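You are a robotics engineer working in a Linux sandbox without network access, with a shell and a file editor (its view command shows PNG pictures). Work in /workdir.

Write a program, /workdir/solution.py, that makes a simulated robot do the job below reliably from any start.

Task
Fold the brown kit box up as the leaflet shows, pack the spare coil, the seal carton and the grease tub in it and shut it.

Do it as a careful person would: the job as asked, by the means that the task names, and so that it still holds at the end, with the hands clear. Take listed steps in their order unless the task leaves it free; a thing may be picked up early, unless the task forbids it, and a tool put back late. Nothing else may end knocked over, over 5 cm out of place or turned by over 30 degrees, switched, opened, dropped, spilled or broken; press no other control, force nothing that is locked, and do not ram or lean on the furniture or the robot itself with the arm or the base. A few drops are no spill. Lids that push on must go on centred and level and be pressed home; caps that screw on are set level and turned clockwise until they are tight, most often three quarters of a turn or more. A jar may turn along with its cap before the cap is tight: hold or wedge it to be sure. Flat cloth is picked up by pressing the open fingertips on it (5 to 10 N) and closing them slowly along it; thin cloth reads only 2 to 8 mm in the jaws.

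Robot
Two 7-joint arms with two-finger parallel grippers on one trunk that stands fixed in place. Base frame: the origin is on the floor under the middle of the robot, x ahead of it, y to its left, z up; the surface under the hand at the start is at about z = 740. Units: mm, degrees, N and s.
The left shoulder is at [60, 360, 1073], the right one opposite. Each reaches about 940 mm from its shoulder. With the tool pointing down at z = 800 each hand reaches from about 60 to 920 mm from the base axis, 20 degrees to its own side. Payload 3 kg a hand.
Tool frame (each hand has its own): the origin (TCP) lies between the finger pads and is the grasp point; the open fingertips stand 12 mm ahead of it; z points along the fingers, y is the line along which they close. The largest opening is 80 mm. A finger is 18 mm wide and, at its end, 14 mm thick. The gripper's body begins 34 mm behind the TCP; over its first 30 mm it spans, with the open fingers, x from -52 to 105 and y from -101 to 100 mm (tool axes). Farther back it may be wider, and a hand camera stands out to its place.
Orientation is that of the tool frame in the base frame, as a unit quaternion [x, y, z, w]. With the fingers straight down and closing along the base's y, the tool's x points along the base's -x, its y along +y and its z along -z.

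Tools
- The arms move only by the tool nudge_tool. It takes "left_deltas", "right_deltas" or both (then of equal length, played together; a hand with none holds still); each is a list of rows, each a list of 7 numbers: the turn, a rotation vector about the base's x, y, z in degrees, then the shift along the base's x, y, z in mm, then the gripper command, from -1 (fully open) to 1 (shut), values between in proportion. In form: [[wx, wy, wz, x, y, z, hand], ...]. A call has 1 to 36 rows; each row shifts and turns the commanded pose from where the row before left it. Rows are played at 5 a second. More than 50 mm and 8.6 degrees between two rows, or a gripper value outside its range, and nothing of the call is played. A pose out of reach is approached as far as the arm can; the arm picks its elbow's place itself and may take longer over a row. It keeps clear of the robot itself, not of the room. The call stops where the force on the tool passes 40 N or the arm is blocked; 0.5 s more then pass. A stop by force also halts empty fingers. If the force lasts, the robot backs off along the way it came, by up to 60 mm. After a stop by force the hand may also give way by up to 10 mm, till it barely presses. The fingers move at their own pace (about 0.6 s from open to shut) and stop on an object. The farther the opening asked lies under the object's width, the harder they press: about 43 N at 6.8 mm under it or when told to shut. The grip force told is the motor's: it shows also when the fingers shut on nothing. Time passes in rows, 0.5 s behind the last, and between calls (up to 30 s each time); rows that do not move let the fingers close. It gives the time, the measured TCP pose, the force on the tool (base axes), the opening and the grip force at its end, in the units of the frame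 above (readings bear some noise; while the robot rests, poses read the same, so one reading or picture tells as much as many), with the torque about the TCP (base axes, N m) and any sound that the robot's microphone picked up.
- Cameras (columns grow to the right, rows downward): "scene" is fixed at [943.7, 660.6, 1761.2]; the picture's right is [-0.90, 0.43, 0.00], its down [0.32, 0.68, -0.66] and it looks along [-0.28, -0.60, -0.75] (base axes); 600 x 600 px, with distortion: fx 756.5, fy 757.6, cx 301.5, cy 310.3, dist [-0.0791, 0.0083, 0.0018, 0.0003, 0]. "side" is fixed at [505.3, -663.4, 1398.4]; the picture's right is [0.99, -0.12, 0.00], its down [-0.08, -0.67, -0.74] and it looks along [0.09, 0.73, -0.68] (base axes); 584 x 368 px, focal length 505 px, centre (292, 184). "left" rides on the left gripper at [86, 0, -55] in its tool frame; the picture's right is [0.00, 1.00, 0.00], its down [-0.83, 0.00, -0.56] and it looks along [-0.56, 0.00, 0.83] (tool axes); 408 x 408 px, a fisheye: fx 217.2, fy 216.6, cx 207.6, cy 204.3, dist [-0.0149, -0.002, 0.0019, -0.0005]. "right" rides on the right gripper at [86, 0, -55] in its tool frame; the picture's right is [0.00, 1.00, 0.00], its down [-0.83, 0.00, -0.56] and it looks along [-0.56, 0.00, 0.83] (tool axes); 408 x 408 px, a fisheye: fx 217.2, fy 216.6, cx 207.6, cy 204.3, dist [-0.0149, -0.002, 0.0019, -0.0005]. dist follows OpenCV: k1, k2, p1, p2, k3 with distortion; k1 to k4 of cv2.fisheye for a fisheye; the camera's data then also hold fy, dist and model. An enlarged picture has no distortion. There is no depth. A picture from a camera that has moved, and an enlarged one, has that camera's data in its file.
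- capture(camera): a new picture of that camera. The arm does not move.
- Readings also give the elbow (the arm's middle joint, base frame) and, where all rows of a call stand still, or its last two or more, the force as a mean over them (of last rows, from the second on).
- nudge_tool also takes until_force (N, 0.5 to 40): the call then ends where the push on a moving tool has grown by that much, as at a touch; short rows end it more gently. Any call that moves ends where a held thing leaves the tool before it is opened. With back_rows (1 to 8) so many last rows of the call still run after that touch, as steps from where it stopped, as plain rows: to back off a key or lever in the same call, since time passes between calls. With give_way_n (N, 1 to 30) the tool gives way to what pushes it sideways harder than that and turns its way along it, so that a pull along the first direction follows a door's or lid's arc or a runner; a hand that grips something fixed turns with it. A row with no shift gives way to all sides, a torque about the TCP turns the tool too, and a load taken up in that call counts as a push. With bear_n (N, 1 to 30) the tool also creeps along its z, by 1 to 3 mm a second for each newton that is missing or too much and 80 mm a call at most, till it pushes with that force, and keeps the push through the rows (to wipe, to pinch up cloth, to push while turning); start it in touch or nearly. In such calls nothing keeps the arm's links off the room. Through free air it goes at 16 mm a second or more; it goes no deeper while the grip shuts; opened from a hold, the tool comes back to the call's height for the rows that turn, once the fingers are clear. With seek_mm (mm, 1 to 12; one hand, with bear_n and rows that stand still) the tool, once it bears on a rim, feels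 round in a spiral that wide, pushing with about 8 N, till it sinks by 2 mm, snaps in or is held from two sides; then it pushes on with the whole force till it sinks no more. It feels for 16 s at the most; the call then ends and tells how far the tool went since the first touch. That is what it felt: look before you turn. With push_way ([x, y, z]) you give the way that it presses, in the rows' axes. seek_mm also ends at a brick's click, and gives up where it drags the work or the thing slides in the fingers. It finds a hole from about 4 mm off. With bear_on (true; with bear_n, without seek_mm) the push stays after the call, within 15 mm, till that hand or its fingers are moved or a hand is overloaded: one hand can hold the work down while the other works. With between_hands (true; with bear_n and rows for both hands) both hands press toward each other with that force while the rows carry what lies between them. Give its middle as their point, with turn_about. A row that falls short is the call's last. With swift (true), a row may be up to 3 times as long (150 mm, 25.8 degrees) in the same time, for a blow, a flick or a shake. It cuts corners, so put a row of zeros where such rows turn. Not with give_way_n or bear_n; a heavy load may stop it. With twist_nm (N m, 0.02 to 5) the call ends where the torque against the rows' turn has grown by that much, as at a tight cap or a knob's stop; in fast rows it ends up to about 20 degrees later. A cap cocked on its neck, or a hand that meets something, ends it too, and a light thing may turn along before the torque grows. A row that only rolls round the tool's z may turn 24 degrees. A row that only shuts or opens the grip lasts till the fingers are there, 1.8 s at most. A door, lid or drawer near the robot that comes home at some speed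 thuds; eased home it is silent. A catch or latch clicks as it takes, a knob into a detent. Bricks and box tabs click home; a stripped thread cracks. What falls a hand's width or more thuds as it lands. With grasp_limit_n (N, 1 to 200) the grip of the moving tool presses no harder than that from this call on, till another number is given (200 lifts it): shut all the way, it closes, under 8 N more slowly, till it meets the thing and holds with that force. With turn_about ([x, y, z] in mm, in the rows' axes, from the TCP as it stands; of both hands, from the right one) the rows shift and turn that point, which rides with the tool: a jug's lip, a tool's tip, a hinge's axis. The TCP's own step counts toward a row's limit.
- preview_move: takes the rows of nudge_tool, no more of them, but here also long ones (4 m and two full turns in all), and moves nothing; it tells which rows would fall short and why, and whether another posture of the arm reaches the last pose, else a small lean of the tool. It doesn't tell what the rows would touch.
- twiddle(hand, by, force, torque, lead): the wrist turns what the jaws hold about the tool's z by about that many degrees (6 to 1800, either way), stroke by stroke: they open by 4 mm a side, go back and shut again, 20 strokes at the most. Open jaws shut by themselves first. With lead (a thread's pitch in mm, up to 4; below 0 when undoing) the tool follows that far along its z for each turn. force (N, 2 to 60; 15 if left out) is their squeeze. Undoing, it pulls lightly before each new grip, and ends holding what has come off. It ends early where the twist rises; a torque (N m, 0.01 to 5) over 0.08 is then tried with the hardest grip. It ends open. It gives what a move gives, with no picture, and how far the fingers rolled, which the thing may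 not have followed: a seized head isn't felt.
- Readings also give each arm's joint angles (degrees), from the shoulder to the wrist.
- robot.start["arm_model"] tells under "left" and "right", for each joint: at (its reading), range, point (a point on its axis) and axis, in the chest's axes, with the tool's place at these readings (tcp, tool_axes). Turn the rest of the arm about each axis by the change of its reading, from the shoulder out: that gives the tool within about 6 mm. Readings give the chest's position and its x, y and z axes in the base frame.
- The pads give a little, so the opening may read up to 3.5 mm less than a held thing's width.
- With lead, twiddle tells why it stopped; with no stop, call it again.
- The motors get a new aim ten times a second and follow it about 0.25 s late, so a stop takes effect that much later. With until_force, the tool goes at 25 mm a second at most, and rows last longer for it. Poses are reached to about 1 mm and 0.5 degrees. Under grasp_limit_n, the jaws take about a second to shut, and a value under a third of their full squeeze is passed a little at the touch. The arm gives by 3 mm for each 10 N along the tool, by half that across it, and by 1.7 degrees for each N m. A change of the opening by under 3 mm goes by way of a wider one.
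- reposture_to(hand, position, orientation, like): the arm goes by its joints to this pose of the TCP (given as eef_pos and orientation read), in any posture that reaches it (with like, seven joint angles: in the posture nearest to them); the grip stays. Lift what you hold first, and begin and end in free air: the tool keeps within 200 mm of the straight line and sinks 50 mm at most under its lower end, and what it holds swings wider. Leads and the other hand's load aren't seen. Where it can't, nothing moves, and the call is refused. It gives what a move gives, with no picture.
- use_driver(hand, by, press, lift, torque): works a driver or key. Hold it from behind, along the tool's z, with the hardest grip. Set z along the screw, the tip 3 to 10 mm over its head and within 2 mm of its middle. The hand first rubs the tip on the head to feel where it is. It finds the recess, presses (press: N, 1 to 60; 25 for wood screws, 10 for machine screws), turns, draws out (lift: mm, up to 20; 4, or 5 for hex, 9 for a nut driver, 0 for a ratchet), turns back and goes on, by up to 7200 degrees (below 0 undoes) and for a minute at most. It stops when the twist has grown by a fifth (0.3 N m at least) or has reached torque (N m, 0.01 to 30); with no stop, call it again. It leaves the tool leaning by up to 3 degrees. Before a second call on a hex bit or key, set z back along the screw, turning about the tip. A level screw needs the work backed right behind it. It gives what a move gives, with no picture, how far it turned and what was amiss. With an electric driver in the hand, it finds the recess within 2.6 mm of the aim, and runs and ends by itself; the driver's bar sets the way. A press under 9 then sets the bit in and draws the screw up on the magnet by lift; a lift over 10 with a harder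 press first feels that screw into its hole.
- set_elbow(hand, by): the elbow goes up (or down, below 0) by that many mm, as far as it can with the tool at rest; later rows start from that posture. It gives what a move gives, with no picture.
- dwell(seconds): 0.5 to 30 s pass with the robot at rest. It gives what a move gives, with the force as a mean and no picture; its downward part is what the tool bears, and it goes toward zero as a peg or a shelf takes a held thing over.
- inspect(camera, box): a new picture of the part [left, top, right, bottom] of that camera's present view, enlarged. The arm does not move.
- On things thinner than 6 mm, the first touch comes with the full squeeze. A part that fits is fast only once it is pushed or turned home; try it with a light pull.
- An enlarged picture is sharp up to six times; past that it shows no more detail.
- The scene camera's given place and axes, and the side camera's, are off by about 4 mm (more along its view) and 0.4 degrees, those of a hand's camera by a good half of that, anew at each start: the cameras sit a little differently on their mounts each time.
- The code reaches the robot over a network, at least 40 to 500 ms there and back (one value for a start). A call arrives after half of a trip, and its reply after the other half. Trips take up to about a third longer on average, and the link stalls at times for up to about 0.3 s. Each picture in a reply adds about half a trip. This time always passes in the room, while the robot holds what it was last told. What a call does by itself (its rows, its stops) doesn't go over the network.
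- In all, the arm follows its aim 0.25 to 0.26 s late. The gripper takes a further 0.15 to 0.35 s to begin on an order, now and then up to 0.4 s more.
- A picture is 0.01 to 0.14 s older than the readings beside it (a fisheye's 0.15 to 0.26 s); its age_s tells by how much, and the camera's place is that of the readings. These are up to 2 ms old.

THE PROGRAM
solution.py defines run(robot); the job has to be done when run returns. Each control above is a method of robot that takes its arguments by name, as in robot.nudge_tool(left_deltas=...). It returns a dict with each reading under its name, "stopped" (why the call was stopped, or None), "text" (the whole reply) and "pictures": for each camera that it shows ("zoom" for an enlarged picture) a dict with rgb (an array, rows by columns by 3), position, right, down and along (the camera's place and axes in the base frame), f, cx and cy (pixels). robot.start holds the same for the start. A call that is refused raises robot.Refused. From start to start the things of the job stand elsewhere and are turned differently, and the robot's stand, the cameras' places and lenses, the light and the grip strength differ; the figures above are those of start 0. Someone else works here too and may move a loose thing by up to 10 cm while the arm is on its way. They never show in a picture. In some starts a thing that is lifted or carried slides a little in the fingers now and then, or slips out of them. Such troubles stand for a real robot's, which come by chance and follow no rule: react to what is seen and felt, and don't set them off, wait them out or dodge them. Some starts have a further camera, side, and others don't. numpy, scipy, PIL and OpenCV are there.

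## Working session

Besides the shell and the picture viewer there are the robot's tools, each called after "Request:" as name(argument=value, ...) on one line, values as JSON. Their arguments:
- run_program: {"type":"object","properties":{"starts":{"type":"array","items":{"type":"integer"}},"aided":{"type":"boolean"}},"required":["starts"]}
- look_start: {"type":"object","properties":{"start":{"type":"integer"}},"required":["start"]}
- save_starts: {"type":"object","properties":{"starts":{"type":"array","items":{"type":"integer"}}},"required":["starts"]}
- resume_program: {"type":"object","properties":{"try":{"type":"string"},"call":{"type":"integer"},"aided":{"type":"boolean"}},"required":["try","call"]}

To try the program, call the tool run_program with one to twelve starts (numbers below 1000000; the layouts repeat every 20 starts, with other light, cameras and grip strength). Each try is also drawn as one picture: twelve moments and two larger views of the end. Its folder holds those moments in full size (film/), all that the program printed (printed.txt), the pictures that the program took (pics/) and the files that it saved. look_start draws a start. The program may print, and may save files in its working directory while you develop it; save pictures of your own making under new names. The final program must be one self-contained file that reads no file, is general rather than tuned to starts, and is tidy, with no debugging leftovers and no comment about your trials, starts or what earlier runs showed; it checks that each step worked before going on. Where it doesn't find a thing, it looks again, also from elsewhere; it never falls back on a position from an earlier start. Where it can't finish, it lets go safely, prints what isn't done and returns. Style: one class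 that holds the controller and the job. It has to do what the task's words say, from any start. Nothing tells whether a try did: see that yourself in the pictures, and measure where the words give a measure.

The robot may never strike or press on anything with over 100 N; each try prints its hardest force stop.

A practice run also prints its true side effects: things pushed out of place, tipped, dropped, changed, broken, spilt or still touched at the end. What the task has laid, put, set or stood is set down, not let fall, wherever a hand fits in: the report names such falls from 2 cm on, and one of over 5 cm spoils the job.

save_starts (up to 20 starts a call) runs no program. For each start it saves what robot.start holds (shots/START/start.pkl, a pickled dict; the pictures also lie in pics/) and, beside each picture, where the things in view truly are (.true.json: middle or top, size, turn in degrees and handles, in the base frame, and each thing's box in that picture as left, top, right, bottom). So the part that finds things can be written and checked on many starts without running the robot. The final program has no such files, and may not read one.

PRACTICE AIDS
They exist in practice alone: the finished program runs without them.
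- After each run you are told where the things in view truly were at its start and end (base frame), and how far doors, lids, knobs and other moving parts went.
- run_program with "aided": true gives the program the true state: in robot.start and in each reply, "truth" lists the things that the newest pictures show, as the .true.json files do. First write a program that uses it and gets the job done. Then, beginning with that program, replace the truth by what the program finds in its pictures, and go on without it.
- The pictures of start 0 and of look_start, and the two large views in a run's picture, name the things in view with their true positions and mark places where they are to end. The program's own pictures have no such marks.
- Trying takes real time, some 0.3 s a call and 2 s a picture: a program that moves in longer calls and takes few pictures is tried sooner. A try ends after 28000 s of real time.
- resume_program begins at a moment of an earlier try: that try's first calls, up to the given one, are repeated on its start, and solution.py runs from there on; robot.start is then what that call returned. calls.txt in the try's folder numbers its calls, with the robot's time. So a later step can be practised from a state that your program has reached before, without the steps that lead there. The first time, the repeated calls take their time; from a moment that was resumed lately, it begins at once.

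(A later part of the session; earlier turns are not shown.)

Request:
run_program(starts=[220,226,228,230,232,235,236,237,233,238,231,223], aided=true)

```text
start 220: the program ran to its end; ended at 1405 s after 1122 calls; force stops 0; side effects: none; picture: runs/050_start220/film.png
truly, at the start (base frame, mm): brown kit box middle [551.0, -33.0, 741.0], turned -101.0 degrees; spare coil middle [527.0, 181.0, 754.0], turned 120.0 degrees; brown kit box inside top [553.0, -34.0, 743.0], turned -101.0 degrees; seal carton middle [693.0, 196.0, 753.0], turned 73.0 degrees; grease tub middle [635.0, -268.0, 754.0], turned 151.0 degrees; brown kit box right back ear middle [619.0, -152.0, 741.0], turned to 0.0 degrees (shut 90.0, open 0.0); brown kit box right side middle [530.0, -134.0, 741.0], turned to 0.0 degrees (shut 90.0, open 0.0); brown kit box right lid wing middle [708.0, -160.0, 741.0], turned to 0.0 degrees (shut 90.0, open 0.0); sprue bush middle [628.0, 407.0, 761.0], turned -90.0 degrees; brown kit box left side middle [572.0, 68.0, 741.0], turned to 0.0 degrees (shut 90.0, open 0.0); lifting eye middle [688.0, 407.0, 773.0], turned -90.0 degrees; brown kit box left back ear middle [660.0, 50.0, 741.0], turned to 0.0 degrees (shut 90.0, open 0.0); brown kit box left front ear middle [481.0, 86.0, 741.0], turned to -0.0 degrees (shut 90.0, open 0.0); locating ring middle [538.0, 402.0, 745.0], turned 90.0 degrees; brown kit box right front ear middle [440.0, -116.0, 741.0], turned to -0.0 degrees (shut 90.0, open 0.0); brown kit box back wall middle [640.0, -51.0, 741.0], turned to -0.0 degrees (shut 90.0, open 0.0)
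truly, at the end (base frame, mm): brown kit box middle [464.0, 3.0, 741.0], turned -90.0 degrees; spare coil middle [504.0, 38.0, 757.0], turned -90.0 degrees; brown kit box inside top [466.0, 3.0, 743.0], turned -90.0 degrees; grease tub middle [500.0, -30.0, 756.0], turned 151.0 degrees; brown kit box left lid wing middle [469.0, 80.0, 766.0], turned to 90.9 degrees (shut 90.0, open 0.0); brown kit box right lid wing middle [469.0, -73.0, 766.0], turned to 94.2 degrees (shut 90.0, open 0.0); brown kit box right side middle [464.0, -79.0, 763.0], turned to 89.6 degrees (shut 90.0, open 0.0); brown kit box left side middle [464.0, 85.0, 763.0], turned to 90.1 degrees (shut 90.0, open 0.0); brown kit box right back ear middle [530.0, -54.0, 763.0], turned to 89.4 degrees (shut 90.0, open 0.0); brown kit box lid middle [471.0, 3.0, 782.0], turned to 95.1 degrees (shut 90.0, open 0.0); brown kit box right front ear middle [398.0, -51.0, 763.0], turned to 89.5 degrees (shut 90.0, open 0.0); brown kit box left front ear middle [398.0, 58.0, 763.0], turned to 89.5 degrees (shut 90.0, open 0.0); brown kit box back wall middle [534.0, 3.0, 763.0], turned to 87.2 degrees (shut 90.0, open 0.0); brown kit box wall top middle [398.0, 3.0, 785.0], turned to 83.5 degrees (shut 90.0, open 0.0); brown kit box lid flap middle [406.0, 3.0, 762.0], turned to 84.5 degrees (shut 90.0, open 0.0); brown kit box inner wall middle [402.0, 3.0, 764.0], turned to 95.5 degrees (shut 90.0, open 0.0)
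truly, parts that move: brown kit box right back ear turns from 90 (shut) to 0 (open) degrees: 0 at the start, -60.6 to 148.3 on the way, 89.4 at the end; brown kit box right side turns from 90 (shut) to 0 (open) degrees: 0 at the start, 0 to 155.1 on the way, 89.6 at the end; brown kit box right lid wing turns from 90 (shut) to 0 (open) degrees: 0 at the start, -0.1 to 161.9 on the way, 94.2 at the end; brown kit box left side turns from 90 (shut) to 0 (open) degrees: 0 at the start, 0 to 156.2 on the way, 90.1 at the end; brown kit box left back ear turns from 90 (shut) to 0 (open) degrees: 0 at the start, -64.3 to 148.6 on the way, 89.4 at the end; brown kit box left front ear turns from 90 (shut) to 0 (open) degrees: -0 at the start, -63.5 to 149.5 on the way, 89.5 at the end; brown kit box right front ear turns from 90 (shut) to 0 (open) degrees: -0 at the start, -60.7 to 148.6 on the way, 89.5 at the end; brown kit box back wall turns from 90 (shut) to 0 (open) degrees: -0 at the start, -2.5 to 90.6 on the way, 87.2 at the end

start 226: the program ran to its end; ended at 1358 s after 1083 calls; force stops 0; side effects: none; picture: runs/050_start226/film.png
truly, at the start (base frame, mm): brown kit box middle [501.0, -19.0, 741.0], turned -81.0 degrees; spare coil middle [554.0, 274.0, 754.0], turned -129.0 degrees; brown kit box inside top [503.0, -19.0, 743.0], turned -81.0 degrees; seal carton middle [448.0, 188.0, 753.0], turned 98.0 degrees; grease tub middle [731.0, -208.0, 754.0], turned 0.0 degrees; spacer block middle [443.0, 407.0, 757.0], turned -90.0 degrees; locating ring middle [538.0, 352.0, 745.0], turned 90.0 degrees; brown kit box right back ear middle [605.0, -107.0, 741.0], turned to 0.0 degrees (shut 90.0, open 0.0); brown kit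 box right side middle [516.0, -121.0, 741.0], turned to 0.0 degrees (shut 90.0, open 0.0); core insert middle [538.0, 415.0, 751.0], turned -90.0 degrees; sprue bush middle [628.0, 357.0, 761.0], turned -90.0 degrees; spacer block middle [443.0, 477.0, 757.0], turned -90.0 degrees; brown kit box left side middle [486.0, 83.0, 741.0], turned to 0.0 degrees (shut 90.0, open 0.0); brown kit box right lid wing middle [692.0, -84.0, 741.0], turned to 0.0 degrees (shut 90.0, open 0.0); brown kit box left front ear middle [394.0, 69.0, 741.0], turned to -0.0 degrees (shut 90.0, open 0.0); brown kit box right front ear middle [425.0, -134.0, 741.0], turned to -0.0 degrees (shut 90.0, open 0.0)
truly, at the end (base frame, mm): brown kit box middle [469.0, -4.0, 741.0], turned -90.0 degrees; spare coil middle [508.0, 31.0, 757.0], turned -92.0 degrees; brown kit box inside top [470.0, -4.0, 743.0], turned -90.0 degrees; seal carton middle [446.0, -4.0, 756.0], turned -90.0 degrees; grease tub middle [502.0, -33.0, 756.0], turned 0.0 degrees; brown kit box left lid wing middle [473.0, 73.0, 766.0], turned to 91.7 degrees (shut 90.0, open 0.0); brown kit box left side middle [468.0, 78.0, 763.0], turned to 89.8 degrees (shut 90.0, open 0.0); brown kit box right lid wing middle [474.0, -80.0, 766.0], turned to 92.1 degrees (shut 90.0, open 0.0); brown kit box right side middle [469.0, -85.0, 763.0], turned to 89.5 degrees (shut 90.0, open 0.0); brown kit box left back ear middle [534.0, 54.0, 763.0], turned to 89.3 degrees (shut 90.0, open 0.0); brown kit box right back ear middle [535.0, -61.0, 763.0], turned to 89.3 degrees (shut 90.0, open 0.0); brown kit box lid middle [476.0, -4.0, 782.0], turned to 94.8 degrees (shut 90.0, open 0.0); brown kit box left front ear middle [403.0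, 51.0, 763.0], turned to 89.5 degrees (shut 90.0, open 0.0); brown kit box right front ear middle [403.0, -58.0, 763.0], turned to 89.5 degrees (shut 90.0, open 0.0); brown kit box back wall middle [539.0, -3.0, 763.0], turned to 87.2 degrees (shut 90.0, open 0.0); brown kit box wall top middle [402.0, -4.0, 785.0], turned to 85.8 degrees (shut 90.0, open 0.0)
truly, parts that move: brown kit box right back ear turns from 90 (shut) to 0 (open) degrees: 0 at the start, -59.2 to 147.2 on the way, 89.3 at the end; brown kit box right side turns from 90 (shut) to 0 (open) degrees: 0 at the start, 0 to 154.7 on the way, 89.5 at the end; brown kit box left side turns from 90 (shut) to 0 (open) degrees: 0 at the start, -0.1 to 156.8 on the way, 89.8 at the end; brown kit box right lid wing turns from 90 (shut) to 0 (open) degrees: 0 at the start, 0 to 157.8 on the way, 92.1 at the end; brown kit box left front ear turns from 90 (shut) to 0 (open) degrees: -0 at the start, -63.9 to 154.5 on the way, 89.5 at the end; brown kit box right front ear turns from 90 (shut) to 0 (open) degrees: -0 at the start, -59.3 to 148.9 on the way, 89.5 at the end; brown kit box left back ear turns from 90 (shut) to 0 (open) degrees: 0 at the start, -66.2 to 146.4 on the way, 89.3 at the end; brown kit box front wall turns from 90 (shut) to 0 (open) degrees: -0 at the start, -0.1 to 90.6 on the way, 89.3 at the end

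start 228: the program ran to its end; ended at 252 s after 93 calls; force stops 0; side effects: none; picture: runs/050_start228/film.png
truly, at the start (base frame, mm): brown kit box middle [548.0, 44.0, 741.0], turned -120.0 degrees; spare coil middle [686.0, 206.0, 754.0], turned 122.0 degrees; brown kit box inside top [550.0, 43.0, 743.0], turned -120.0 degrees; seal carton middle [546.0, 239.0, 753.0], turned 4.0 degrees; grease tub middle [505.0, -140.0, 754.0], turned -63.0 degrees; brown kit box right back ear middle [575.0, -91.0, 741.0], turned to 0.0 degrees (shut 90.0, open 0.0); brown kit box right lid wing middle [657.0, -126.0, 741.0], turned to 0.0 degrees (shut 90.0, open 0.0); brown kit box left front ear middle [519.0, 179.0, 741.0], turned to -0.0 degrees (shut 90.0, open 0.0); brown kit box right side middle [497.0, -46.0, 741.0], turned to 0.0 degrees (shut 90.0, open 0.0); locating ring middle [538.0, 352.0, 745.0], turned 90.0 degrees; spacer block middle [443.0, 407.0, 757.0], turned -90.0 degrees; brown kit box inner wall middle [427.0, 113.0, 741.0], turned to 0.0 degrees (shut 90.0, open 0.0); brown kit box back wall middle [627.0, -2.0, 741.0], turned to -0.0 degrees (shut 90.0, open 0.0); sprue bush middle [628.0, 357.0, 761.0], turned -90.0 degrees; brown kit box lid middle [701.0, -44.0, 741.0], turned to -0.0 degrees (shut 90.0, open 0.0); brown kit box wall top middle [448.0, 101.0, 741.0], turned to -0.0 degrees (shut 90.0, open 0.0)
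truly, at the end (base frame, mm): brown kit box middle [548.0, 44.0, 741.0], turned -120.0 degrees; spare coil middle [686.0, 206.0, 754.0], turned 122.0 degrees; brown kit box inside top [550.0, 43.0, 743.0], turned -120.0 degrees; seal carton middle [546.0, 239.0, 753.0], turned 4.0 degrees; grease tub middle [489.0, -215.0, 754.0], turned -153.0 degrees; locating ring middle [538.0, 352.0, 745.0], turned 90.0 degrees; spacer block middle [443.0, 407.0, 757.0], turned -90.0 degrees; brown kit box left front ear middle [519.0, 179.0, 741.0], turned to -0.0 degrees (shut 90.0, open 0.0); sprue bush middle [628.0, 357.0, 761.0], turned -90.0 degrees; core insert middle [538.0, 415.0, 751.0], turned -90.0 degrees; brown kit box inner wall middle [427.0, 113.0, 741.0], turned to 0.0 degrees (shut 90.0, open 0.0); guide pillar middle [628.0, 417.0, 761.0], turned -90.0 degrees; spacer block middle [443.0, 477.0, 757.0], turned -90.0 degrees; brown kit box wall top middle [448.0, 101.0, 741.0], turned to -0.0 degrees (shut 90.0, open 0.0); lifting eye middle [688.0, 357.0, 773.0], turned -90.0 degrees; brown kit box left side middle [599.0, 133.0, 741.0], turned to 0.0 degrees (shut 90.0, open 0.0)
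truly, parts that move: brown kit box right back ear turns from 90 (shut) to 0 (open) degrees: 0 at the start, 0 to 0 on the way, 0 at the end; brown kit box right lid wing turns from 90 (shut) to 0 (open) degrees: 0 at the start, 0 to 0 on the way, 0 at the end; brown kit box left front ear turns from 90 (shut) to 0 (open) degrees: -0 at the start, -0 to -0 on the way, -0 at the end; brown kit box right side turns from 90 (shut) to 0 (open) degrees: 0 at the start, 0 to 0 on the way, 0 at the end; brown kit box inner wall turns from 90 (shut) to 0 (open) degrees: 0 at the start, 0 to 0 on the way, 0 at the end; brown kit box back wall turns from 90 (shut) to 0 (open) degrees: -0 at the start, -0 to -0 on the way, -0 at the end; brown kit box lid turns from 90 (shut) to 0 (open) degrees: -0 at the start, -0 to -0 on the way, -0 at the end; brown kit box wall top turns from 90 (shut) to 0 (open) degrees: -0 at the start, -0 to -0 on the way, -0 at the end

start 230: the program ran to its end; ended at 1769 s after 1175 calls; force stops 0; side effects: none; picture: runs/050_start230/film.png
truly, at the start (base frame, mm): brown kit box middle [515.0, -59.0, 741.0], turned -95.0 degrees; spare coil middle [565.0, 165.0, 754.0], turned -142.0 degrees; brown kit box inside top [517.0, -59.0, 743.0], turned -95.0 degrees; seal carton middle [715.0, 163.0, 753.0], turned 172.0 degrees; grease tub middle [574.0, -288.0, 754.0], turned 76.0 degrees; brown kit box right back ear middle [596.0, -169.0, 741.0], turned to 0.0 degrees (shut 90.0, open 0.0); brown kit box right lid wing middle [685.0, -167.0, 741.0], turned to 0.0 degrees (shut 90.0, open 0.0); brown kit box right side middle [506.0, -162.0, 741.0], turned to 0.0 degrees (shut 90.0, open 0.0); locating ring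 middle [538.0, 302.0, 745.0], turned 90.0 degrees; sprue bush middle [628.0, 307.0, 761.0], turned -90.0 degrees; spacer block middle [443.0, 357.0, 757.0], turned -90.0 degrees; core insert middle [538.0, 365.0, 751.0], turned -90.0 degrees; lifting eye middle [688.0, 307.0, 773.0], turned -90.0 degrees; brown kit box back wall middle [605.0, -67.0, 741.0], turned to -0.0 degrees (shut 90.0, open 0.0); guide pillar middle [628.0, 367.0, 761.0], turned -90.0 degrees; brown kit box lid middle [690.0, -74.0, 741.0], turned to -0.0 degrees (shut 90.0, open 0.0)
truly, at the end (base frame, mm): brown kit box middle [474.0, -8.0, 741.0], turned -90.0 degrees; spare coil middle [505.0, 26.0, 757.0], turned 91.0 degrees; brown kit box inside top [476.0, -8.0, 743.0], turned -90.0 degrees; seal carton middle [451.0, -7.0, 756.0], turned -90.0 degrees; grease tub middle [507.0, -42.0, 756.0], turned 77.0 degrees; brown kit box right lid wing middle [480.0, -84.0, 766.0], turned to 94.0 degrees (shut 90.0, open 0.0); brown kit box left lid wing middle [479.0, 69.0, 766.0], turned to 89.5 degrees (shut 90.0, open 0.0); brown kit box right side middle [475.0, -89.0, 763.0], turned to 89.8 degrees (shut 90.0, open 0.0); brown kit box left side middle [474.0, 74.0, 763.0], turned to 89.8 degrees (shut 90.0, open 0.0); brown kit box right back ear middle [540.0, -65.0, 763.0], turned to 89.3 degrees (shut 90.0, open 0.0); brown kit box left back ear middle [540.0, 50.0, 763.0], turned to 89.3 degrees (shut 90.0, open 0.0); brown kit box lid middle [481.0, -8.0, 782.0], turned to 95.1 degrees (shut 90.0, open 0.0); brown kit box right front ear middle [409.0, -62.0, 763.0], turned to 89.5 degrees (shut 90.0, open 0.0); locating ring middle [538.0, 302.0, 745.0], turned 90.0 degrees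; brown kit box left front ear middle [408.0, 47.0, 763.0], turned to 89.5 degrees (shut 90.0, open 0.0); brown kit box back wall middle [544.0, -7.0, 763.0], turned to 87.2 degrees (shut 90.0, open 0.0)
truly, parts that move: brown kit box right back ear turns from 90 (shut) to 0 (open) degrees: 0 at the start, -65.1 to 147.4 on the way, 89.3 at the end; brown kit box right lid wing turns from 90 (shut) to 0 (open) degrees: 0 at the start, 0 to 160.7 on the way, 94 at the end; brown kit box right side turns from 90 (shut) to 0 (open) degrees: 0 at the start, 0 to 156.5 on the way, 89.8 at the end; brown kit box back wall turns from 90 (shut) to 0 (open) degrees: -0 at the start, -0.9 to 90.6 on the way, 87.2 at the end; brown kit box lid turns from 90 (shut) to 0 (open) degrees: -0 at the start, -0.3 to 95.1 on the way, 95.1 at the end; brown kit box right front ear turns from 90 (shut) to 0 (open) degrees: -0 at the start, -63.3 to 146.7 on the way, 89.5 at the end; brown kit box left front ear turns from 90 (shut) to 0 (open) degrees: -0 at the start, -54.6 to 148.5 on the way, 89.5 at the end; brown kit box front wall turns from 90 (shut) to 0 (open) degrees: -0 at the start, -0.1 to 90.6 on the way, 89.3 at the end

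start 232: the program ran to its end; ended at 1276 s after 1015 calls; force stops 0; side effects: none; picture: runs/050_start232/film.png
truly, at the start (base frame, mm): brown kit box middle [478.0, 80.0, 741.0], turned -84.0 degrees; spare coil middle [373.0, 263.0, 754.0], turned -15.0 degrees; brown kit box inside top [480.0, 80.0, 743.0], turned -84.0 degrees; seal carton middle [573.0, 278.0, 753.0], turned -39.0 degrees; grease tub middle [412.0, -257.0, 754.0], turned -128.0 degrees; lifting eye middle [588.0, 357.0, 773.0], turned -90.0 degrees; sprue bush middle [528.0, 357.0, 761.0], turned -90.0 degrees; return spring middle [588.0, 417.0, 769.0], turned -90.0 degrees; guide pillar middle [528.0, 417.0, 761.0], turned -90.0 degrees; pin holder middle [558.0, 417.0, 754.0], turned -90.0 degrees; return spring middle [588.0, 477.0, 769.0], turned -90.0 degrees; guide pillar middle [528.0, 477.0, 761.0], turned -90.0 degrees; locating ring middle [438.0, 352.0, 745.0], turned 90.0 degrees; core insert middle [438.0, 415.0, 751.0], turned -90.0 degrees; brown kit box left back ear middle [557.0, 192.0, 741.0], turned to 0.0 degrees (shut 90.0, open 0.0); core insert middle [438.0, 477.0, 751.0], turned -90.0 degrees
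truly, at the end (base frame, mm): brown kit box middle [426.0, -3.0, 741.0], turned -90.0 degrees; spare coil middle [464.0, 32.0, 757.0], turned -90.0 degrees; brown kit box inside top [427.0, -3.0, 743.0], turned -90.0 degrees; seal carton middle [402.0, -4.0, 756.0], turned -90.0 degrees; grease tub middle [461.0, -35.0, 756.0], turned -127.0 degrees; brown kit box left lid wing middle [431.0, 73.0, 766.0], turned to 93.0 degrees (shut 90.0, open 0.0); brown kit box left side middle [426.0, 78.0, 763.0], turned to 89.7 degrees (shut 90.0, open 0.0); brown kit box right lid wing middle [431.0, -79.0, 766.0], turned to 93.0 degrees (shut 90.0, open 0.0); brown kit box right side middle [426.0, -85.0, 763.0], turned to 89.6 degrees (shut 90.0, open 0.0); brown kit box left back ear middle [492.0, 54.0, 763.0], turned to 89.3 degrees (shut 90.0, open 0.0); brown kit box right back ear middle [492.0, -60.0, 763.0], turned to 89.3 degrees (shut 90.0, open 0.0); brown kit box lid middle [433.0, -3.0, 782.0], turned to 95.2 degrees (shut 90.0, open 0.0); brown kit box left front ear middle [360.0, 51.0, 763.0], turned to 89.5 degrees (shut 90.0, open 0.0); brown kit box right front ear middle [360.0, -58.0, 763.0], turned to 89.5 degrees (shut 90.0, open 0.0); brown kit box back wall middle [496.0, -3.0, 763.0], turned to 87.2 degrees (shut 90.0, open 0.0); brown kit box wall top middle [360.0, -3.0, 785.0], turned to 84.0 degrees (shut 90.0, open 0.0)
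truly, parts that move: brown kit box left back ear turns from 90 (shut) to 0 (open) degrees: 0 at the start, -64.6 to 143.7 on the way, 89.3 at the end; brown kit box left side turns from 90 (shut) to 0 (open) degrees: 0 at the start, 0 to 156.3 on the way, 89.7 at the end; brown kit box left front ear turns from 90 (shut) to 0 (open) degrees: -0 at the start, -63.9 to 149 on the way, 89.5 at the end; brown kit box back wall turns from 90 (shut) to 0 (open) degrees: -0 at the start, -2.6 to 90.6 on the way, 87.2 at the end; brown kit box front wall turns from 90 (shut) to 0 (open) degrees: -0 at the start, -0.1 to 90.6 on the way, 89.3 at the end; brown kit box left lid wing turns from 90 (shut) to 0 (open) degrees: 0 at the start, 0 to 165.2 on the way, 93 at the end; brown kit box wall top turns from 90 (shut) to 0 (open) degrees: -0 at the start, -0.1 to 97.8 on the way, 84 at the end; brown kit box right side turns from 90 (shut) to 0 (open) degrees: 0 at the start, 0 to 154.2 on the way, 89.6 at the end

start 235: the program ran to its end; ended at 1480 s after 1006 calls; force stops 0; side effects: none; picture: runs/050_start235/film.png
truly, at the start (base frame, mm): brown kit box middle [464.0, -97.0, 741.0], turned -78.0 degrees; spare coil middle [431.0, 193.0, 754.0], turned 3.0 degrees; brown kit box inside top [466.0, -96.0, 743.0], turned -78.0 degrees; seal carton middle [602.0, 189.0, 753.0], turned 127.0 degrees; grease tub middle [601.0, -244.0, 754.0], turned 30.0 degrees; lifting eye middle [638.0, 307.0, 773.0], turned -90.0 degrees; sprue bush middle [578.0, 307.0, 761.0], turned -90.0 degrees; return spring middle [638.0, 367.0, 769.0], turned -90.0 degrees; guide pillar middle [578.0, 367.0, 761.0], turned -90.0 degrees; pin holder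 middle [608.0, 367.0, 754.0], turned -90.0 degrees; return spring middle [638.0, 427.0, 769.0], turned -90.0 degrees; locating ring middle [488.0, 302.0, 745.0], turned 90.0 degrees; guide pillar middle [578.0, 427.0, 761.0], turned -90.0 degrees; brown kit box right side middle [485.0, -198.0, 741.0], turned to 0.0 degrees (shut 90.0, open 0.0); brown kit box right back ear middle [573.0, -179.0, 741.0], turned to 0.0 degrees (shut 90.0, open 0.0); core insert middle [488.0, 365.0, 751.0], turned -90.0 degrees
truly, at the end (base frame, mm): brown kit box middle [428.0, -8.0, 741.0], turned -89.0 degrees; spare coil middle [455.0, 26.0, 757.0], turned 92.0 degrees; brown kit box inside top [430.0, -8.0, 743.0], turned -89.0 degrees; seal carton middle [596.0, 212.0, 753.0], turned -90.0 degrees; grease tub middle [462.0, -41.0, 756.0], turned 32.0 degrees; sprue bush middle [578.0, 307.0, 761.0], turned -90.0 degrees; locating ring middle [488.0, 302.0, 745.0], turned 90.0 degrees; core insert middle [488.0, 365.0, 751.0], turned -90.0 degrees; spacer block middle [393.0, 357.0, 757.0], turned -90.0 degrees; guide pillar middle [578.0, 367.0, 761.0], turned -90.0 degrees; lifting eye middle [638.0, 307.0, 773.0], turned -90.0 degrees; brown kit box right lid wing middle [579.0, -82.0, 818.0], turned to 95.9 degrees (shut 90.0, open 0.0); core insert middle [488.0, 427.0, 751.0], turned -90.0 degrees; return spring middle [638.0, 367.0, 769.0], turned -90.0 degrees; brown kit box left lid wing middle [577.0, 70.0, 818.0], turned to 91.8 degrees (shut 90.0, open 0.0); pin holder middle [608.0, 367.0, 754.0], turned -90.0 degrees
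truly, parts that move: brown kit box right side turns from 90 (shut) to 0 (open) degrees: 0 at the start, 0 to 155.7 on the way, 89.4 at the end; brown kit box right back ear turns from 90 (shut) to 0 (open) degrees: 0 at the start, -62.6 to 148.5 on the way, 85.3 at the end; brown kit box right front ear turns from 90 (shut) to 0 (open) degrees: -0 at the start, -62.6 to 148.1 on the way, 89.5 at the end; brown kit box front wall turns from 90 (shut) to 0 (open) degrees: -0 at the start, -0.1 to 90.7 on the way, 89.3 at the end; brown kit box back wall turns from 90 (shut) to 0 (open) degrees: -0 at the start, -2.7 to 83.8 on the way, 35.5 at the end; brown kit box wall top turns from 90 (shut) to 0 (open) degrees: -0 at the start, -0.1 to 97.9 on the way, 84.7 at the end; brown kit box inner wall turns from 90 (shut) to 0 (open) degrees: -0 at the start, -1.5 to 108.9 on the way, 94.3 at the end; brown kit box left lid wing turns from 90 (shut) to 0 (open) degrees: 0 at the start, -0.1 to 160.1 on the way, 91.8 at the end

start 236: the program ran to its end; ended at 1408 s after 1077 calls; force stops 0; side effects: none; picture: runs/050_start236/film.png
truly, at the start (base frame, mm): brown kit box middle [399.0, -71.0, 741.0], turned -125.0 degrees; spare coil middle [670.0, 158.0, 754.0], turned -61.0 degrees; brown kit box inside top [400.0, -72.0, 743.0], turned -125.0 degrees; seal carton middle [581.0, 73.0, 753.0], turned 7.0 degrees; grease tub middle [550.0, -339.0, 754.0], turned 68.0 degrees; lifting eye middle [588.0, 307.0, 773.0], turned -90.0 degrees; sprue bush middle [528.0, 307.0, 761.0], turned -90.0 degrees; return spring middle [588.0, 367.0, 769.0], turned -90.0 degrees; brown kit box lid flap middle [610.0, -218.0, 741.0], turned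 to 0.0 degrees (shut 90.0, open 0.0); brown kit box right lid wing middle [492.0, -250.0, 741.0], turned to 0.0 degrees (shut 90.0, open 0.0); guide pillar middle [528.0, 367.0, 761.0], turned -90.0 degrees; pin holder middle [558.0, 367.0, 754.0], turned -90.0 degrees; brown kit box lid middle [543.0, -172.0, 741.0], turned to -0.0 degrees (shut 90.0, open 0.0); return spring middle [588.0, 427.0, 769.0], turned -90.0 degrees; locating ring middle [438.0, 302.0, 745.0], turned 90.0 degrees; brown kit box right back ear middle [414.0, -207.0, 741.0], turned to 0.0 degrees (shut 90.0, open 0.0)
truly, at the end (base frame, mm): brown kit box middle [431.0, -11.0, 741.0], turned -90.0 degrees; spare coil middle [456.0, 23.0, 757.0], turned 90.0 degrees; brown kit box inside top [432.0, -11.0, 743.0], turned -90.0 degrees; seal carton middle [520.0, 207.0, 753.0], turned -180.0 degrees; grease tub middle [461.0, -42.0, 756.0], turned 68.0 degrees; sprue bush middle [528.0, 307.0, 761.0], turned -90.0 degrees; lifting eye middle [588.0, 307.0, 773.0], turned -90.0 degrees; guide pillar middle [528.0, 367.0, 761.0], turned -90.0 degrees; locating ring middle [438.0, 302.0, 745.0], turned 90.0 degrees; core insert middle [438.0, 365.0, 751.0], turned -90.0 degrees; return spring middle [588.0, 367.0, 769.0], turned -90.0 degrees; pin holder middle [558.0, 367.0, 754.0], turned -90.0 degrees; brown kit box right lid wing middle [580.0, -87.0, 818.0], turned to 95.8 degrees (shut 90.0, open 0.0); guide pillar middle [528.0, 427.0, 761.0], turned -90.0 degrees; spacer block middle [343.0, 357.0, 757.0], turned -90.0 degrees; return spring middle [588.0, 427.0, 769.0], turned -90.0 degrees
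truly, parts that move: brown kit box lid flap turns from 90 (shut) to 0 (open) degrees: 0 at the start, 0 to 105.5 on the way, 60.9 at the end; brown kit box right lid wing turns from 90 (shut) to 0 (open) degrees: 0 at the start, -0.1 to 162.7 on the way, 95.8 at the end; brown kit box lid turns from 90 (shut) to 0 (open) degrees: -0 at the start, -0.4 to 1.4 on the way, -0.4 at the end; brown kit box right back ear turns from 90 (shut) to 0 (open) degrees: 0 at the start, -63.2 to 147.2 on the way, 84.1 at the end; brown kit box back wall turns from 90 (shut) to 0 (open) degrees: -0 at the start, -1.5 to 83.2 on the way, 35.6 at the end; brown kit box right side turns from 90 (shut) to 0 (open) degrees: 0 at the start, 0 to 155.9 on the way, 89.3 at the end; brown kit box left back ear turns from 90 (shut) to 0 (open) degrees: 0 at the start, -61.4 to 148.7 on the way, 84.6 at the end; brown kit box left side turns from 90 (shut) to 0 (open) degrees: 0 at the start, 0 to 155.4 on the way, 89 at the end

start 237: the program ran to its end; ended at 1596 s after 1052 calls; force stops 0; side effects: none; picture: runs/050_start237/film.png
truly, at the start (base frame, mm): brown kit box middle [480.0, -23.0, 741.0], turned -87.0 degrees; spare coil middle [395.0, 175.0, 754.0], turned 60.0 degrees; brown kit box inside top [481.0, -23.0, 743.0], turned -87.0 degrees; seal carton middle [680.0, 170.0, 753.0], turned 151.0 degrees; grease tub middle [609.0, -229.0, 754.0], turned -6.0 degrees; brown kit box right side middle [486.0, -126.0, 741.0], turned to 0.0 degrees (shut 90.0, open 0.0); brown kit box right back ear middle [576.0, -121.0, 741.0], turned to 0.0 degrees (shut 90.0, open 0.0); sprue bush middle [578.0, 357.0, 761.0], turned -90.0 degrees; brown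 kit box right front ear middle [393.0, -131.0, 741.0], turned to -0.0 degrees (shut 90.0, open 0.0); lifting eye middle [638.0, 357.0, 773.0], turned -90.0 degrees; brown kit box right lid wing middle [664.0, -106.0, 741.0], turned to 0.0 degrees (shut 90.0, open 0.0); brown kit box back wall middle [570.0, -18.0, 741.0], turned to -0.0 degrees (shut 90.0, open 0.0); locating ring middle [488.0, 352.0, 745.0], turned 90.0 degrees; brown kit box left back ear middle [564.0, 85.0, 741.0], turned to 0.0 degrees (shut 90.0, open 0.0); brown kit box left side middle [474.0, 80.0, 741.0], turned to 0.0 degrees (shut 90.0, open 0.0); brown kit box front wall middle [389.0, -28.0, 741.0], turned to -0.0 degrees (shut 90.0, open 0.0)
truly, at the end (base frame, mm): brown kit box middle [425.0, 3.0, 741.0], turned -89.0 degrees; spare coil middle [466.0, 38.0, 757.0], turned -89.0 degrees; brown kit box inside top [427.0, 3.0, 743.0], turned -89.0 degrees; seal carton middle [402.0, 2.0, 756.0], turned -89.0 degrees; grease tub middle [460.0, -29.0, 756.0], turned -5.0 degrees; brown kit box right lid wing middle [432.0, -72.0, 766.0], turned to 94.9 degrees (shut 90.0, open 0.0); brown kit box right side middle [427.0, -78.0, 763.0], turned to 89.9 degrees (shut 90.0, open 0.0); brown kit box left lid wing middle [429.0, 80.0, 766.0], turned to 92.5 degrees (shut 90.0, open 0.0); brown kit box left side middle [424.0, 85.0, 763.0], turned to 89.9 degrees (shut 90.0, open 0.0); brown kit box left back ear middle [490.0, 62.0, 763.0], turned to 89.3 degrees (shut 90.0, open 0.0); brown kit box right back ear middle [493.0, -52.0, 763.0], turned to 89.3 degrees (shut 90.0, open 0.0); brown kit box lid middle [433.0, 3.0, 782.0], turned to 94.9 degrees (shut 90.0, open 0.0); brown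 kit box right front ear middle [361.0, -53.0, 763.0], turned to 89.5 degrees (shut 90.0, open 0.0); brown kit box left front ear middle [358.0, 56.0, 763.0], turned to 89.5 degrees (shut 90.0, open 0.0); brown kit box back wall middle [496.0, 5.0, 763.0], turned to 87.2 degrees (shut 90.0, open 0.0); brown kit box wall top middle [359.0, 2.0, 785.0], turned to 83.3 degrees (shut 90.0, open 0.0)
truly, parts that move: brown kit box right side turns from 90 (shut) to 0 (open) degrees: 0 at the start, 0 to 156.5 on the way, 89.9 at the end; brown kit box right back ear turns from 90 (shut) to 0 (open) degrees: 0 at the start, -65.2 to 148.2 on the way, 89.3 at the end; brown kit box right front ear turns from 90 (shut) to 0 (open) degrees: -0 at the start, -64.1 to 149.4 on the way, 89.5 at the end; brown kit box right lid wing turns from 90 (shut) to 0 (open) degrees: 0 at the start, -0.1 to 161.8 on the way, 94.9 at the end; brown kit box back wall turns from 90 (shut) to 0 (open) degrees: -0 at the start, -2.1 to 90.6 on the way, 87.2 at the end; brown kit box left back ear turns from 90 (shut) to 0 (open) degrees: 0 at the start, -65.7 to 146.6 on the way, 89.3 at the end; brown kit box left side turns from 90 (shut) to 0 (open) degrees: 0 at the start, 0 to 156.6 on the way, 89.9 at the end; brown kit box front wall turns from 90 (shut) to 0 (open) degrees: -0 at the start, -0.1 to 90.6 on the way, 89.3 at the end

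start 233: the program ran to its end; ended at 1525 s after 1203 calls; force stops 0; side effects: none; picture: runs/050_start233/film.png
truly, at the start (base frame, mm): brown kit box middle [588.0, -136.0, 741.0], turned -88.0 degrees; spare coil middle [616.0, 134.0, 754.0], turned 9.0 degrees; brown kit box inside top [590.0, -136.0, 743.0], turned -88.0 degrees; seal carton middle [493.0, 162.0, 753.0], turned 170.0 degrees; grease tub middle [653.0, -320.0, 754.0], turned -125.0 degrees; sprue bush middle [678.0, 257.0, 761.0], turned -90.0 degrees; lifting eye middle [738.0, 257.0, 773.0], turned -90.0 degrees; guide pillar middle [678.0, 317.0, 761.0], turned -90.0 degrees; locating ring middle [588.0, 252.0, 745.0], turned 90.0 degrees; return spring middle [738.0, 317.0, 769.0], turned -90.0 degrees; core insert middle [588.0, 315.0, 751.0], turned -90.0 degrees; pin holder middle [708.0, 317.0, 754.0], turned -90.0 degrees; guide pillar middle [678.0, 377.0, 761.0], turned -90.0 degrees; spacer block middle [493.0, 307.0, 757.0], turned -90.0 degrees; return spring middle [738.0, 377.0, 769.0], turned -90.0 degrees; core insert middle [588.0, 377.0, 751.0], turned -90.0 degrees
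truly, at the end (base frame, mm): brown kit box middle [524.0, -58.0, 741.0], turned -90.0 degrees; spare coil middle [558.0, -23.0, 757.0], turned -90.0 degrees; brown kit box inside top [525.0, -58.0, 743.0], turned -90.0 degrees; seal carton middle [499.0, -57.0, 756.0], turned 90.0 degrees; grease tub middle [558.0, -90.0, 756.0], turned 146.0 degrees; brown kit box left lid wing middle [529.0, 19.0, 766.0], turned to 92.0 degrees (shut 90.0, open 0.0); brown kit box left side middle [524.0, 24.0, 763.0], turned to 89.7 degrees (shut 90.0, open 0.0); brown kit box right lid wing middle [528.0, -133.0, 766.0], turned to 94.1 degrees (shut 90.0, open 0.0); brown kit box right side middle [523.0, -139.0, 763.0], turned to 89.5 degrees (shut 90.0, open 0.0); brown kit box left back ear middle [590.0, 0.0, 763.0], turned to 89.3 degrees (shut 90.0, open 0.0); brown kit box right back ear middle [589.0, -115.0, 763.0], turned to 89.4 degrees (shut 90.0, open 0.0); brown kit box lid middle [531.0, -58.0, 782.0], turned to 94.9 degrees (shut 90.0, open 0.0); brown kit box left front ear middle [458.0, -3.0, 763.0], turned to 89.5 degrees (shut 90.0, open 0.0); locating ring middle [588.0, 252.0, 745.0], turned 90.0 degrees; brown kit box right front ear middle [458.0, -112.0, 763.0], turned to 89.5 degrees (shut 90.0, open 0.0); brown kit box back wall middle [594.0, -58.0, 763.0], turned to 87.2 degrees (shut 90.0, open 0.0)
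truly, parts that move: brown kit box right front ear turns from 90 (shut) to 0 (open) degrees: -0 at the start, -61.5 to 145.4 on the way, 89.5 at the end; brown kit box wall top turns from 90 (shut) to 0 (open) degrees: -0 at the start, -0.4 to 97.8 on the way, 86.6 at the end; brown kit box front wall turns from 90 (shut) to 0 (open) degrees: -0 at the start, -0.1 to 90.7 on the way, 89.3 at the end; brown kit box inner wall turns from 90 (shut) to 0 (open) degrees: 0 at the start, -0.4 to 109 on the way, 92.4 at the end; brown kit box right side turns from 90 (shut) to 0 (open) degrees: 0 at the start, 0 to 155.4 on the way, 89.5 at the end; brown kit box left front ear turns from 90 (shut) to 0 (open) degrees: -0 at the start, -61 to 147.8 on the way, 89.5 at the end; brown kit box right back ear turns from 90 (shut) to 0 (open) degrees: 0 at the start, -61.4 to 150.4 on the way, 89.4 at the end; brown kit box left back ear turns from 90 (shut) to 0 (open) degrees: 0 at the start, -61 to 147.8 on the way, 89.3 at the end

start 238: the program ran to its end; ended at 1998 s after 1389 calls; force stops 1, the hardest at 40 N; side effects: none; picture: runs/050_start238/film.png
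truly, at the start (base frame, mm): brown kit box middle [707.0, -101.0, 741.0], turned 87.0 degrees; spare coil middle [563.0, 164.0, 754.0], turned -12.0 degrees; brown kit box inside top [705.0, -101.0, 743.0], turned 87.0 degrees; seal carton middle [679.0, 138.0, 753.0], turned 109.0 degrees; grease tub middle [618.0, -287.0, 754.0], turned 105.0 degrees; brown kit box left back ear middle [613.0, -199.0, 741.0], turned to 0.0 degrees (shut 90.0, open 0.0); brown kit box left lid wing middle [524.0, -186.0, 741.0], turned to 0.0 degrees (shut 90.0, open 0.0); brown kit box left side middle [703.0, -204.0, 741.0], turned to 0.0 degrees (shut 90.0, open 0.0); locating ring middle [588.0, 302.0, 745.0], turned 90.0 degrees; spacer block middle [493.0, 357.0, 757.0], turned -90.0 degrees; sprue bush middle [678.0, 307.0, 761.0], turned -90.0 degrees; core insert middle [588.0, 365.0, 751.0], turned -90.0 degrees; brown kit box back wall middle [616.0, -97.0, 741.0], turned to -0.0 degrees (shut 90.0, open 0.0); brown kit box lid middle [531.0, -93.0, 741.0], turned to 0.0 degrees (shut 90.0, open 0.0); guide pillar middle [678.0, 367.0, 761.0], turned -90.0 degrees; lifting eye middle [738.0, 307.0, 773.0], turned -90.0 degrees
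truly, at the end (base frame, mm): brown kit box middle [528.0, -2.0, 741.0], turned -90.0 degrees; spare coil middle [562.0, 32.0, 757.0], turned 91.0 degrees; brown kit box inside top [529.0, -2.0, 743.0], turned -90.0 degrees; seal carton middle [509.0, 0.0, 756.0], turned -89.0 degrees; grease tub middle [562.0, -36.0, 756.0], turned 15.0 degrees; spacer block middle [493.0, 357.0, 757.0], turned -90.0 degrees; locating ring middle [588.0, 302.0, 745.0], turned 90.0 degrees; spacer block middle [493.0, 427.0, 757.0], turned -90.0 degrees; core insert middle [588.0, 365.0, 751.0], turned -90.0 degrees; sprue bush middle [678.0, 307.0, 761.0], turned -90.0 degrees; core insert middle [588.0, 427.0, 751.0], turned -90.0 degrees; brown kit box right side middle [528.0, -84.0, 763.0], turned to 89.2 degrees (shut 90.0, open 0.0); brown kit box left side middle [527.0, 80.0, 763.0], turned to 88.7 degrees (shut 90.0, open 0.0); guide pillar middle [678.0, 367.0, 761.0], turned -90.0 degrees; brown kit box right front ear middle [462.0, -58.0, 763.0], turned to 89.5 degrees (shut 90.0, open 0.0); brown kit box left front ear middle [461.0, 52.0, 764.0], turned to 89.5 degrees (shut 90.0, open 0.0)
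truly, parts that move: brown kit box left back ear turns from 90 (shut) to 0 (open) degrees: 0 at the start, -55.9 to 141.3 on the way, 83.2 at the end; brown kit box left lid wing turns from 90 (shut) to 0 (open) degrees: 0 at the start, -0.1 to 161.4 on the way, 90.3 at the end; brown kit box left side turns from 90 (shut) to 0 (open) degrees: 0 at the start, 0 to 153.7 on the way, 88.7 at the end; brown kit box back wall turns from 90 (shut) to 0 (open) degrees: -0 at the start, -2.1 to 83.7 on the way, 34.8 at the end; brown kit box lid turns from 90 (shut) to 0 (open) degrees: 0 at the start, -0.5 to 1.2 on the way, -0.5 at the end; brown kit box lid flap turns from 90 (shut) to 0 (open) degrees: 0 at the start, 0 to 106.8 on the way, 62 at the end; brown kit box right lid wing turns from 90 (shut) to 0 (open) degrees: 0 at the start, 0 to 160.6 on the way, 94.3 at the end; brown kit box left front ear turns from 90 (shut) to 0 (open) degrees: -0 at the start, -55.9 to 157.5 on the way, 89.5 at the end

start 231: the program ran to its end; ended at 1531 s after 1171 calls; force stops 0; side effects: grease tub was let fall 3 cm into its place; picture: runs/050_start231/film.png
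truly, at the start (base frame, mm): brown kit box middle [622.0, -7.0, 741.0], turned -156.0 degrees; spare coil middle [424.0, 154.0, 754.0], turned -179.0 degrees; brown kit box inside top [622.0, -8.0, 743.0], turned -156.0 degrees; seal carton middle [663.0, 307.0, 753.0], turned 137.0 degrees; grease tub middle [458.0, -99.0, 754.0], turned -92.0 degrees; brown kit box right lid wing middle [611.0, -208.0, 741.0], turned to 0.0 degrees (shut 90.0, open 0.0); brown kit box lid middle [694.0, -167.0, 741.0], turned to 0.0 degrees (shut 90.0, open 0.0); brown kit box right back ear middle [565.0, -131.0, 741.0], turned to 0.0 degrees (shut 90.0, open 0.0); brown kit box lid flap middle [728.0, -241.0, 741.0], turned to 0.0 degrees (shut 90.0, open 0.0); locating ring middle [538.0, 402.0, 745.0], turned 90.0 degrees; brown kit box back wall middle [659.0, -89.0, 741.0], turned to -0.0 degrees (shut 90.0, open 0.0); spacer block middle [443.0, 457.0, 757.0], turned -90.0 degrees; sprue bush middle [628.0, 407.0, 761.0], turned -90.0 degrees; core insert middle [538.0, 465.0, 751.0], turned -90.0 degrees; brown kit box left lid wing middle [780.0, -131.0, 741.0], turned to 0.0 degrees (shut 90.0, open 0.0); guide pillar middle [628.0, 467.0, 761.0], turned -90.0 degrees
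truly, at the end (base frame, mm): brown kit box middle [481.0, 67.0, 741.0], turned -90.0 degrees; spare coil middle [394.0, 228.0, 754.0], turned 0.0 degrees; brown kit box inside top [482.0, 67.0, 743.0], turned -90.0 degrees; seal carton middle [663.0, 307.0, 753.0], turned 137.0 degrees; grease tub middle [506.0, -39.0, 754.0], turned 175.0 degrees; brown kit box left side middle [481.0, 148.0, 763.0], turned to 89.8 degrees (shut 90.0, open 0.0); brown kit box left lid wing middle [631.0, 144.0, 817.0], turned to 90.6 degrees (shut 90.0, open 0.0); locating ring middle [538.0, 402.0, 745.0], turned 90.0 degrees; brown kit box left back ear middle [548.0, 124.0, 763.0], turned to 84.9 degrees (shut 90.0, open 0.0); brown kit box left front ear middle [415.0, 121.0, 763.0], turned to 89.5 degrees (shut 90.0, open 0.0); spacer block middle [443.0, 457.0, 757.0], turned -90.0 degrees; sprue bush middle [628.0, 407.0, 761.0], turned -90.0 degrees; brown kit box wall top middle [415.0, 66.0, 785.0], turned to 83.4 degrees (shut 90.0, open 0.0); core insert middle [538.0, 465.0, 751.0], turned -90.0 degrees; brown kit box inner wall middle [419.0, 66.0, 764.0], turned to 95.6 degrees (shut 90.0, open 0.0); brown kit box front wall middle [411.0, 66.0, 763.0], turned to 89.4 degrees (shut 90.0, open 0.0)
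truly, parts that move: brown kit box right lid wing turns from 90 (shut) to 0 (open) degrees: 0 at the start, -0.1 to 161.5 on the way, 95.1 at the end; brown kit box lid turns from 90 (shut) to 0 (open) degrees: 0 at the start, -0.5 to 1.6 on the way, -0.5 at the end; brown kit box right back ear turns from 90 (shut) to 0 (open) degrees: 0 at the start, -63.6 to 150.1 on the way, 87.5 at the end; brown kit box lid flap turns from 90 (shut) to 0 (open) degrees: 0 at the start, 0 to 104.7 on the way, 60.4 at the end; brown kit box back wall turns from 90 (shut) to 0 (open) degrees: -0 at the start, -2.1 to 83.2 on the way, 35 at the end; brown kit box left lid wing turns from 90 (shut) to 0 (open) degrees: 0 at the start, -0.1 to 160.1 on the way, 90.6 at the end; brown kit box inner wall turns from 90 (shut) to 0 (open) degrees: 0 at the start, -1.6 to 108.6 on the way, 95.6 at the end; brown kit box wall top turns from 90 (shut) to 0 (open) degrees: -0 at the start, -0.9 to 98 on the way, 83.4 at the end

start 223: the program ran to its end; ended at 1580 s after 1197 calls; force stops 1, the hardest at 40 N; side effects: none; picture: runs/050_start223/film.png
truly, at the start (base frame, mm): brown kit box middle [412.0, -26.0, 741.0], turned -23.0 degrees; spare coil middle [663.0, 337.0, 754.0], turned 160.0 degrees; brown kit box inside top [413.0, -24.0, 743.0], turned -23.0 degrees; seal carton middle [359.0, 291.0, 753.0], turned 37.0 degrees; grease tub middle [563.0, -177.0, 754.0], turned 168.0 degrees; lifting eye middle [588.0, 407.0, 773.0], turned -90.0 degrees; sprue bush middle [528.0, 407.0, 761.0], turned -90.0 degrees; return spring middle [588.0, 467.0, 769.0], turned -90.0 degrees; guide pillar middle [528.0, 467.0, 761.0], turned -90.0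 degrees; pin holder middle [558.0, 467.0, 754.0], turned -90.0 degrees; return spring middle [588.0, 527.0, 769.0], turned -90.0 degrees; locating ring middle [438.0, 402.0, 745.0], turned 90.0 degrees; guide pillar middle [528.0, 527.0, 761.0], turned -90.0 degrees; core insert middle [438.0, 465.0, 751.0], turned -90.0 degrees; brown kit box lid flap middle [511.0, 212.0, 741.0], turned to 0.0 degrees (shut 90.0, open 0.0); core insert middle [438.0, 527.0, 751.0], turned -90.0 degrees
truly, at the end (base frame, mm): brown kit box middle [425.0, -2.0, 741.0], turned -90.0 degrees; spare coil middle [456.0, 33.0, 757.0], turned -91.0 degrees; brown kit box inside top [426.0, -2.0, 743.0], turned -90.0 degrees; seal carton middle [399.0, 0.0, 756.0], turned -90.0 degrees; grease tub middle [458.0, -33.0, 756.0], turned 79.0 degrees; brown kit box left lid wing middle [429.0, 75.0, 766.0], turned to 91.3 degrees (shut 90.0, open 0.0); brown kit box right lid wing middle [429.0, -77.0, 766.0], turned to 95.7 degrees (shut 90.0, open 0.0); brown kit box left side middle [425.0, 80.0, 763.0], turned to 89.5 degrees (shut 90.0, open 0.0); brown kit box right side middle [425.0, -83.0, 763.0], turned to 89.5 degrees (shut 90.0, open 0.0); brown kit box left back ear middle [491.0, 56.0, 763.0], turned to 89.3 degrees (shut 90.0, open 0.0); brown kit box right back ear middle [491.0, -59.0, 763.0], turned to 89.3 degrees (shut 90.0, open 0.0); brown kit box lid middle [432.0, -2.0, 782.0], turned to 94.6 degrees (shut 90.0, open 0.0); brown kit box right front ear middle [359.0, -56.0, 763.0], turned to 89.5 degrees (shut 90.0, open 0.0); brown kit box left front ear middle [359.0, 53.0, 763.0], turned to 89.5 degrees (shut 90.0, open 0.0); brown kit box back wall middle [495.0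, -2.0, 763.0], turned to 87.2 degrees (shut 90.0, open 0.0); brown kit box wall top middle [358.0, -2.0, 785.0], turned to 85.3 degrees (shut 90.0, open 0.0)
truly, parts that move: brown kit box lid flap turns from 90 (shut) to 0 (open) degrees: 0 at the start, 0 to 98.6 on the way, 85 at the end; brown kit box right front ear turns from 90 (shut) to 0 (open) degrees: -0 at the start, -64 to 150.4 on the way, 89.5 at the end; brown kit box lid turns from 90 (shut) to 0 (open) degrees: 0 at the start, -0.3 to 94.6 on the way, 94.6 at the end; brown kit box left lid wing turns from 90 (shut) to 0 (open) degrees: 0 at the start, -0.1 to 160.1 on the way, 91.3 at the end; brown kit box right lid wing turns from 90 (shut) to 0 (open) degrees: 0 at the start, 0 to 164 on the way, 95.7 at the end; brown kit box inner wall turns from 90 (shut) to 0 (open) degrees: 0 at the start, -1.5 to 108.9 on the way, 93.7 at the end; brown kit box wall top turns from 90 (shut) to 0 (open) degrees: -0 at the start, -0.1 to 97.8 on the way, 85.3 at the end; brown kit box front wall turns from 90 (shut) to 0 (open) degrees: -0 at the start, -0.1 to 90.6 on the way, 89.3 at the end
```

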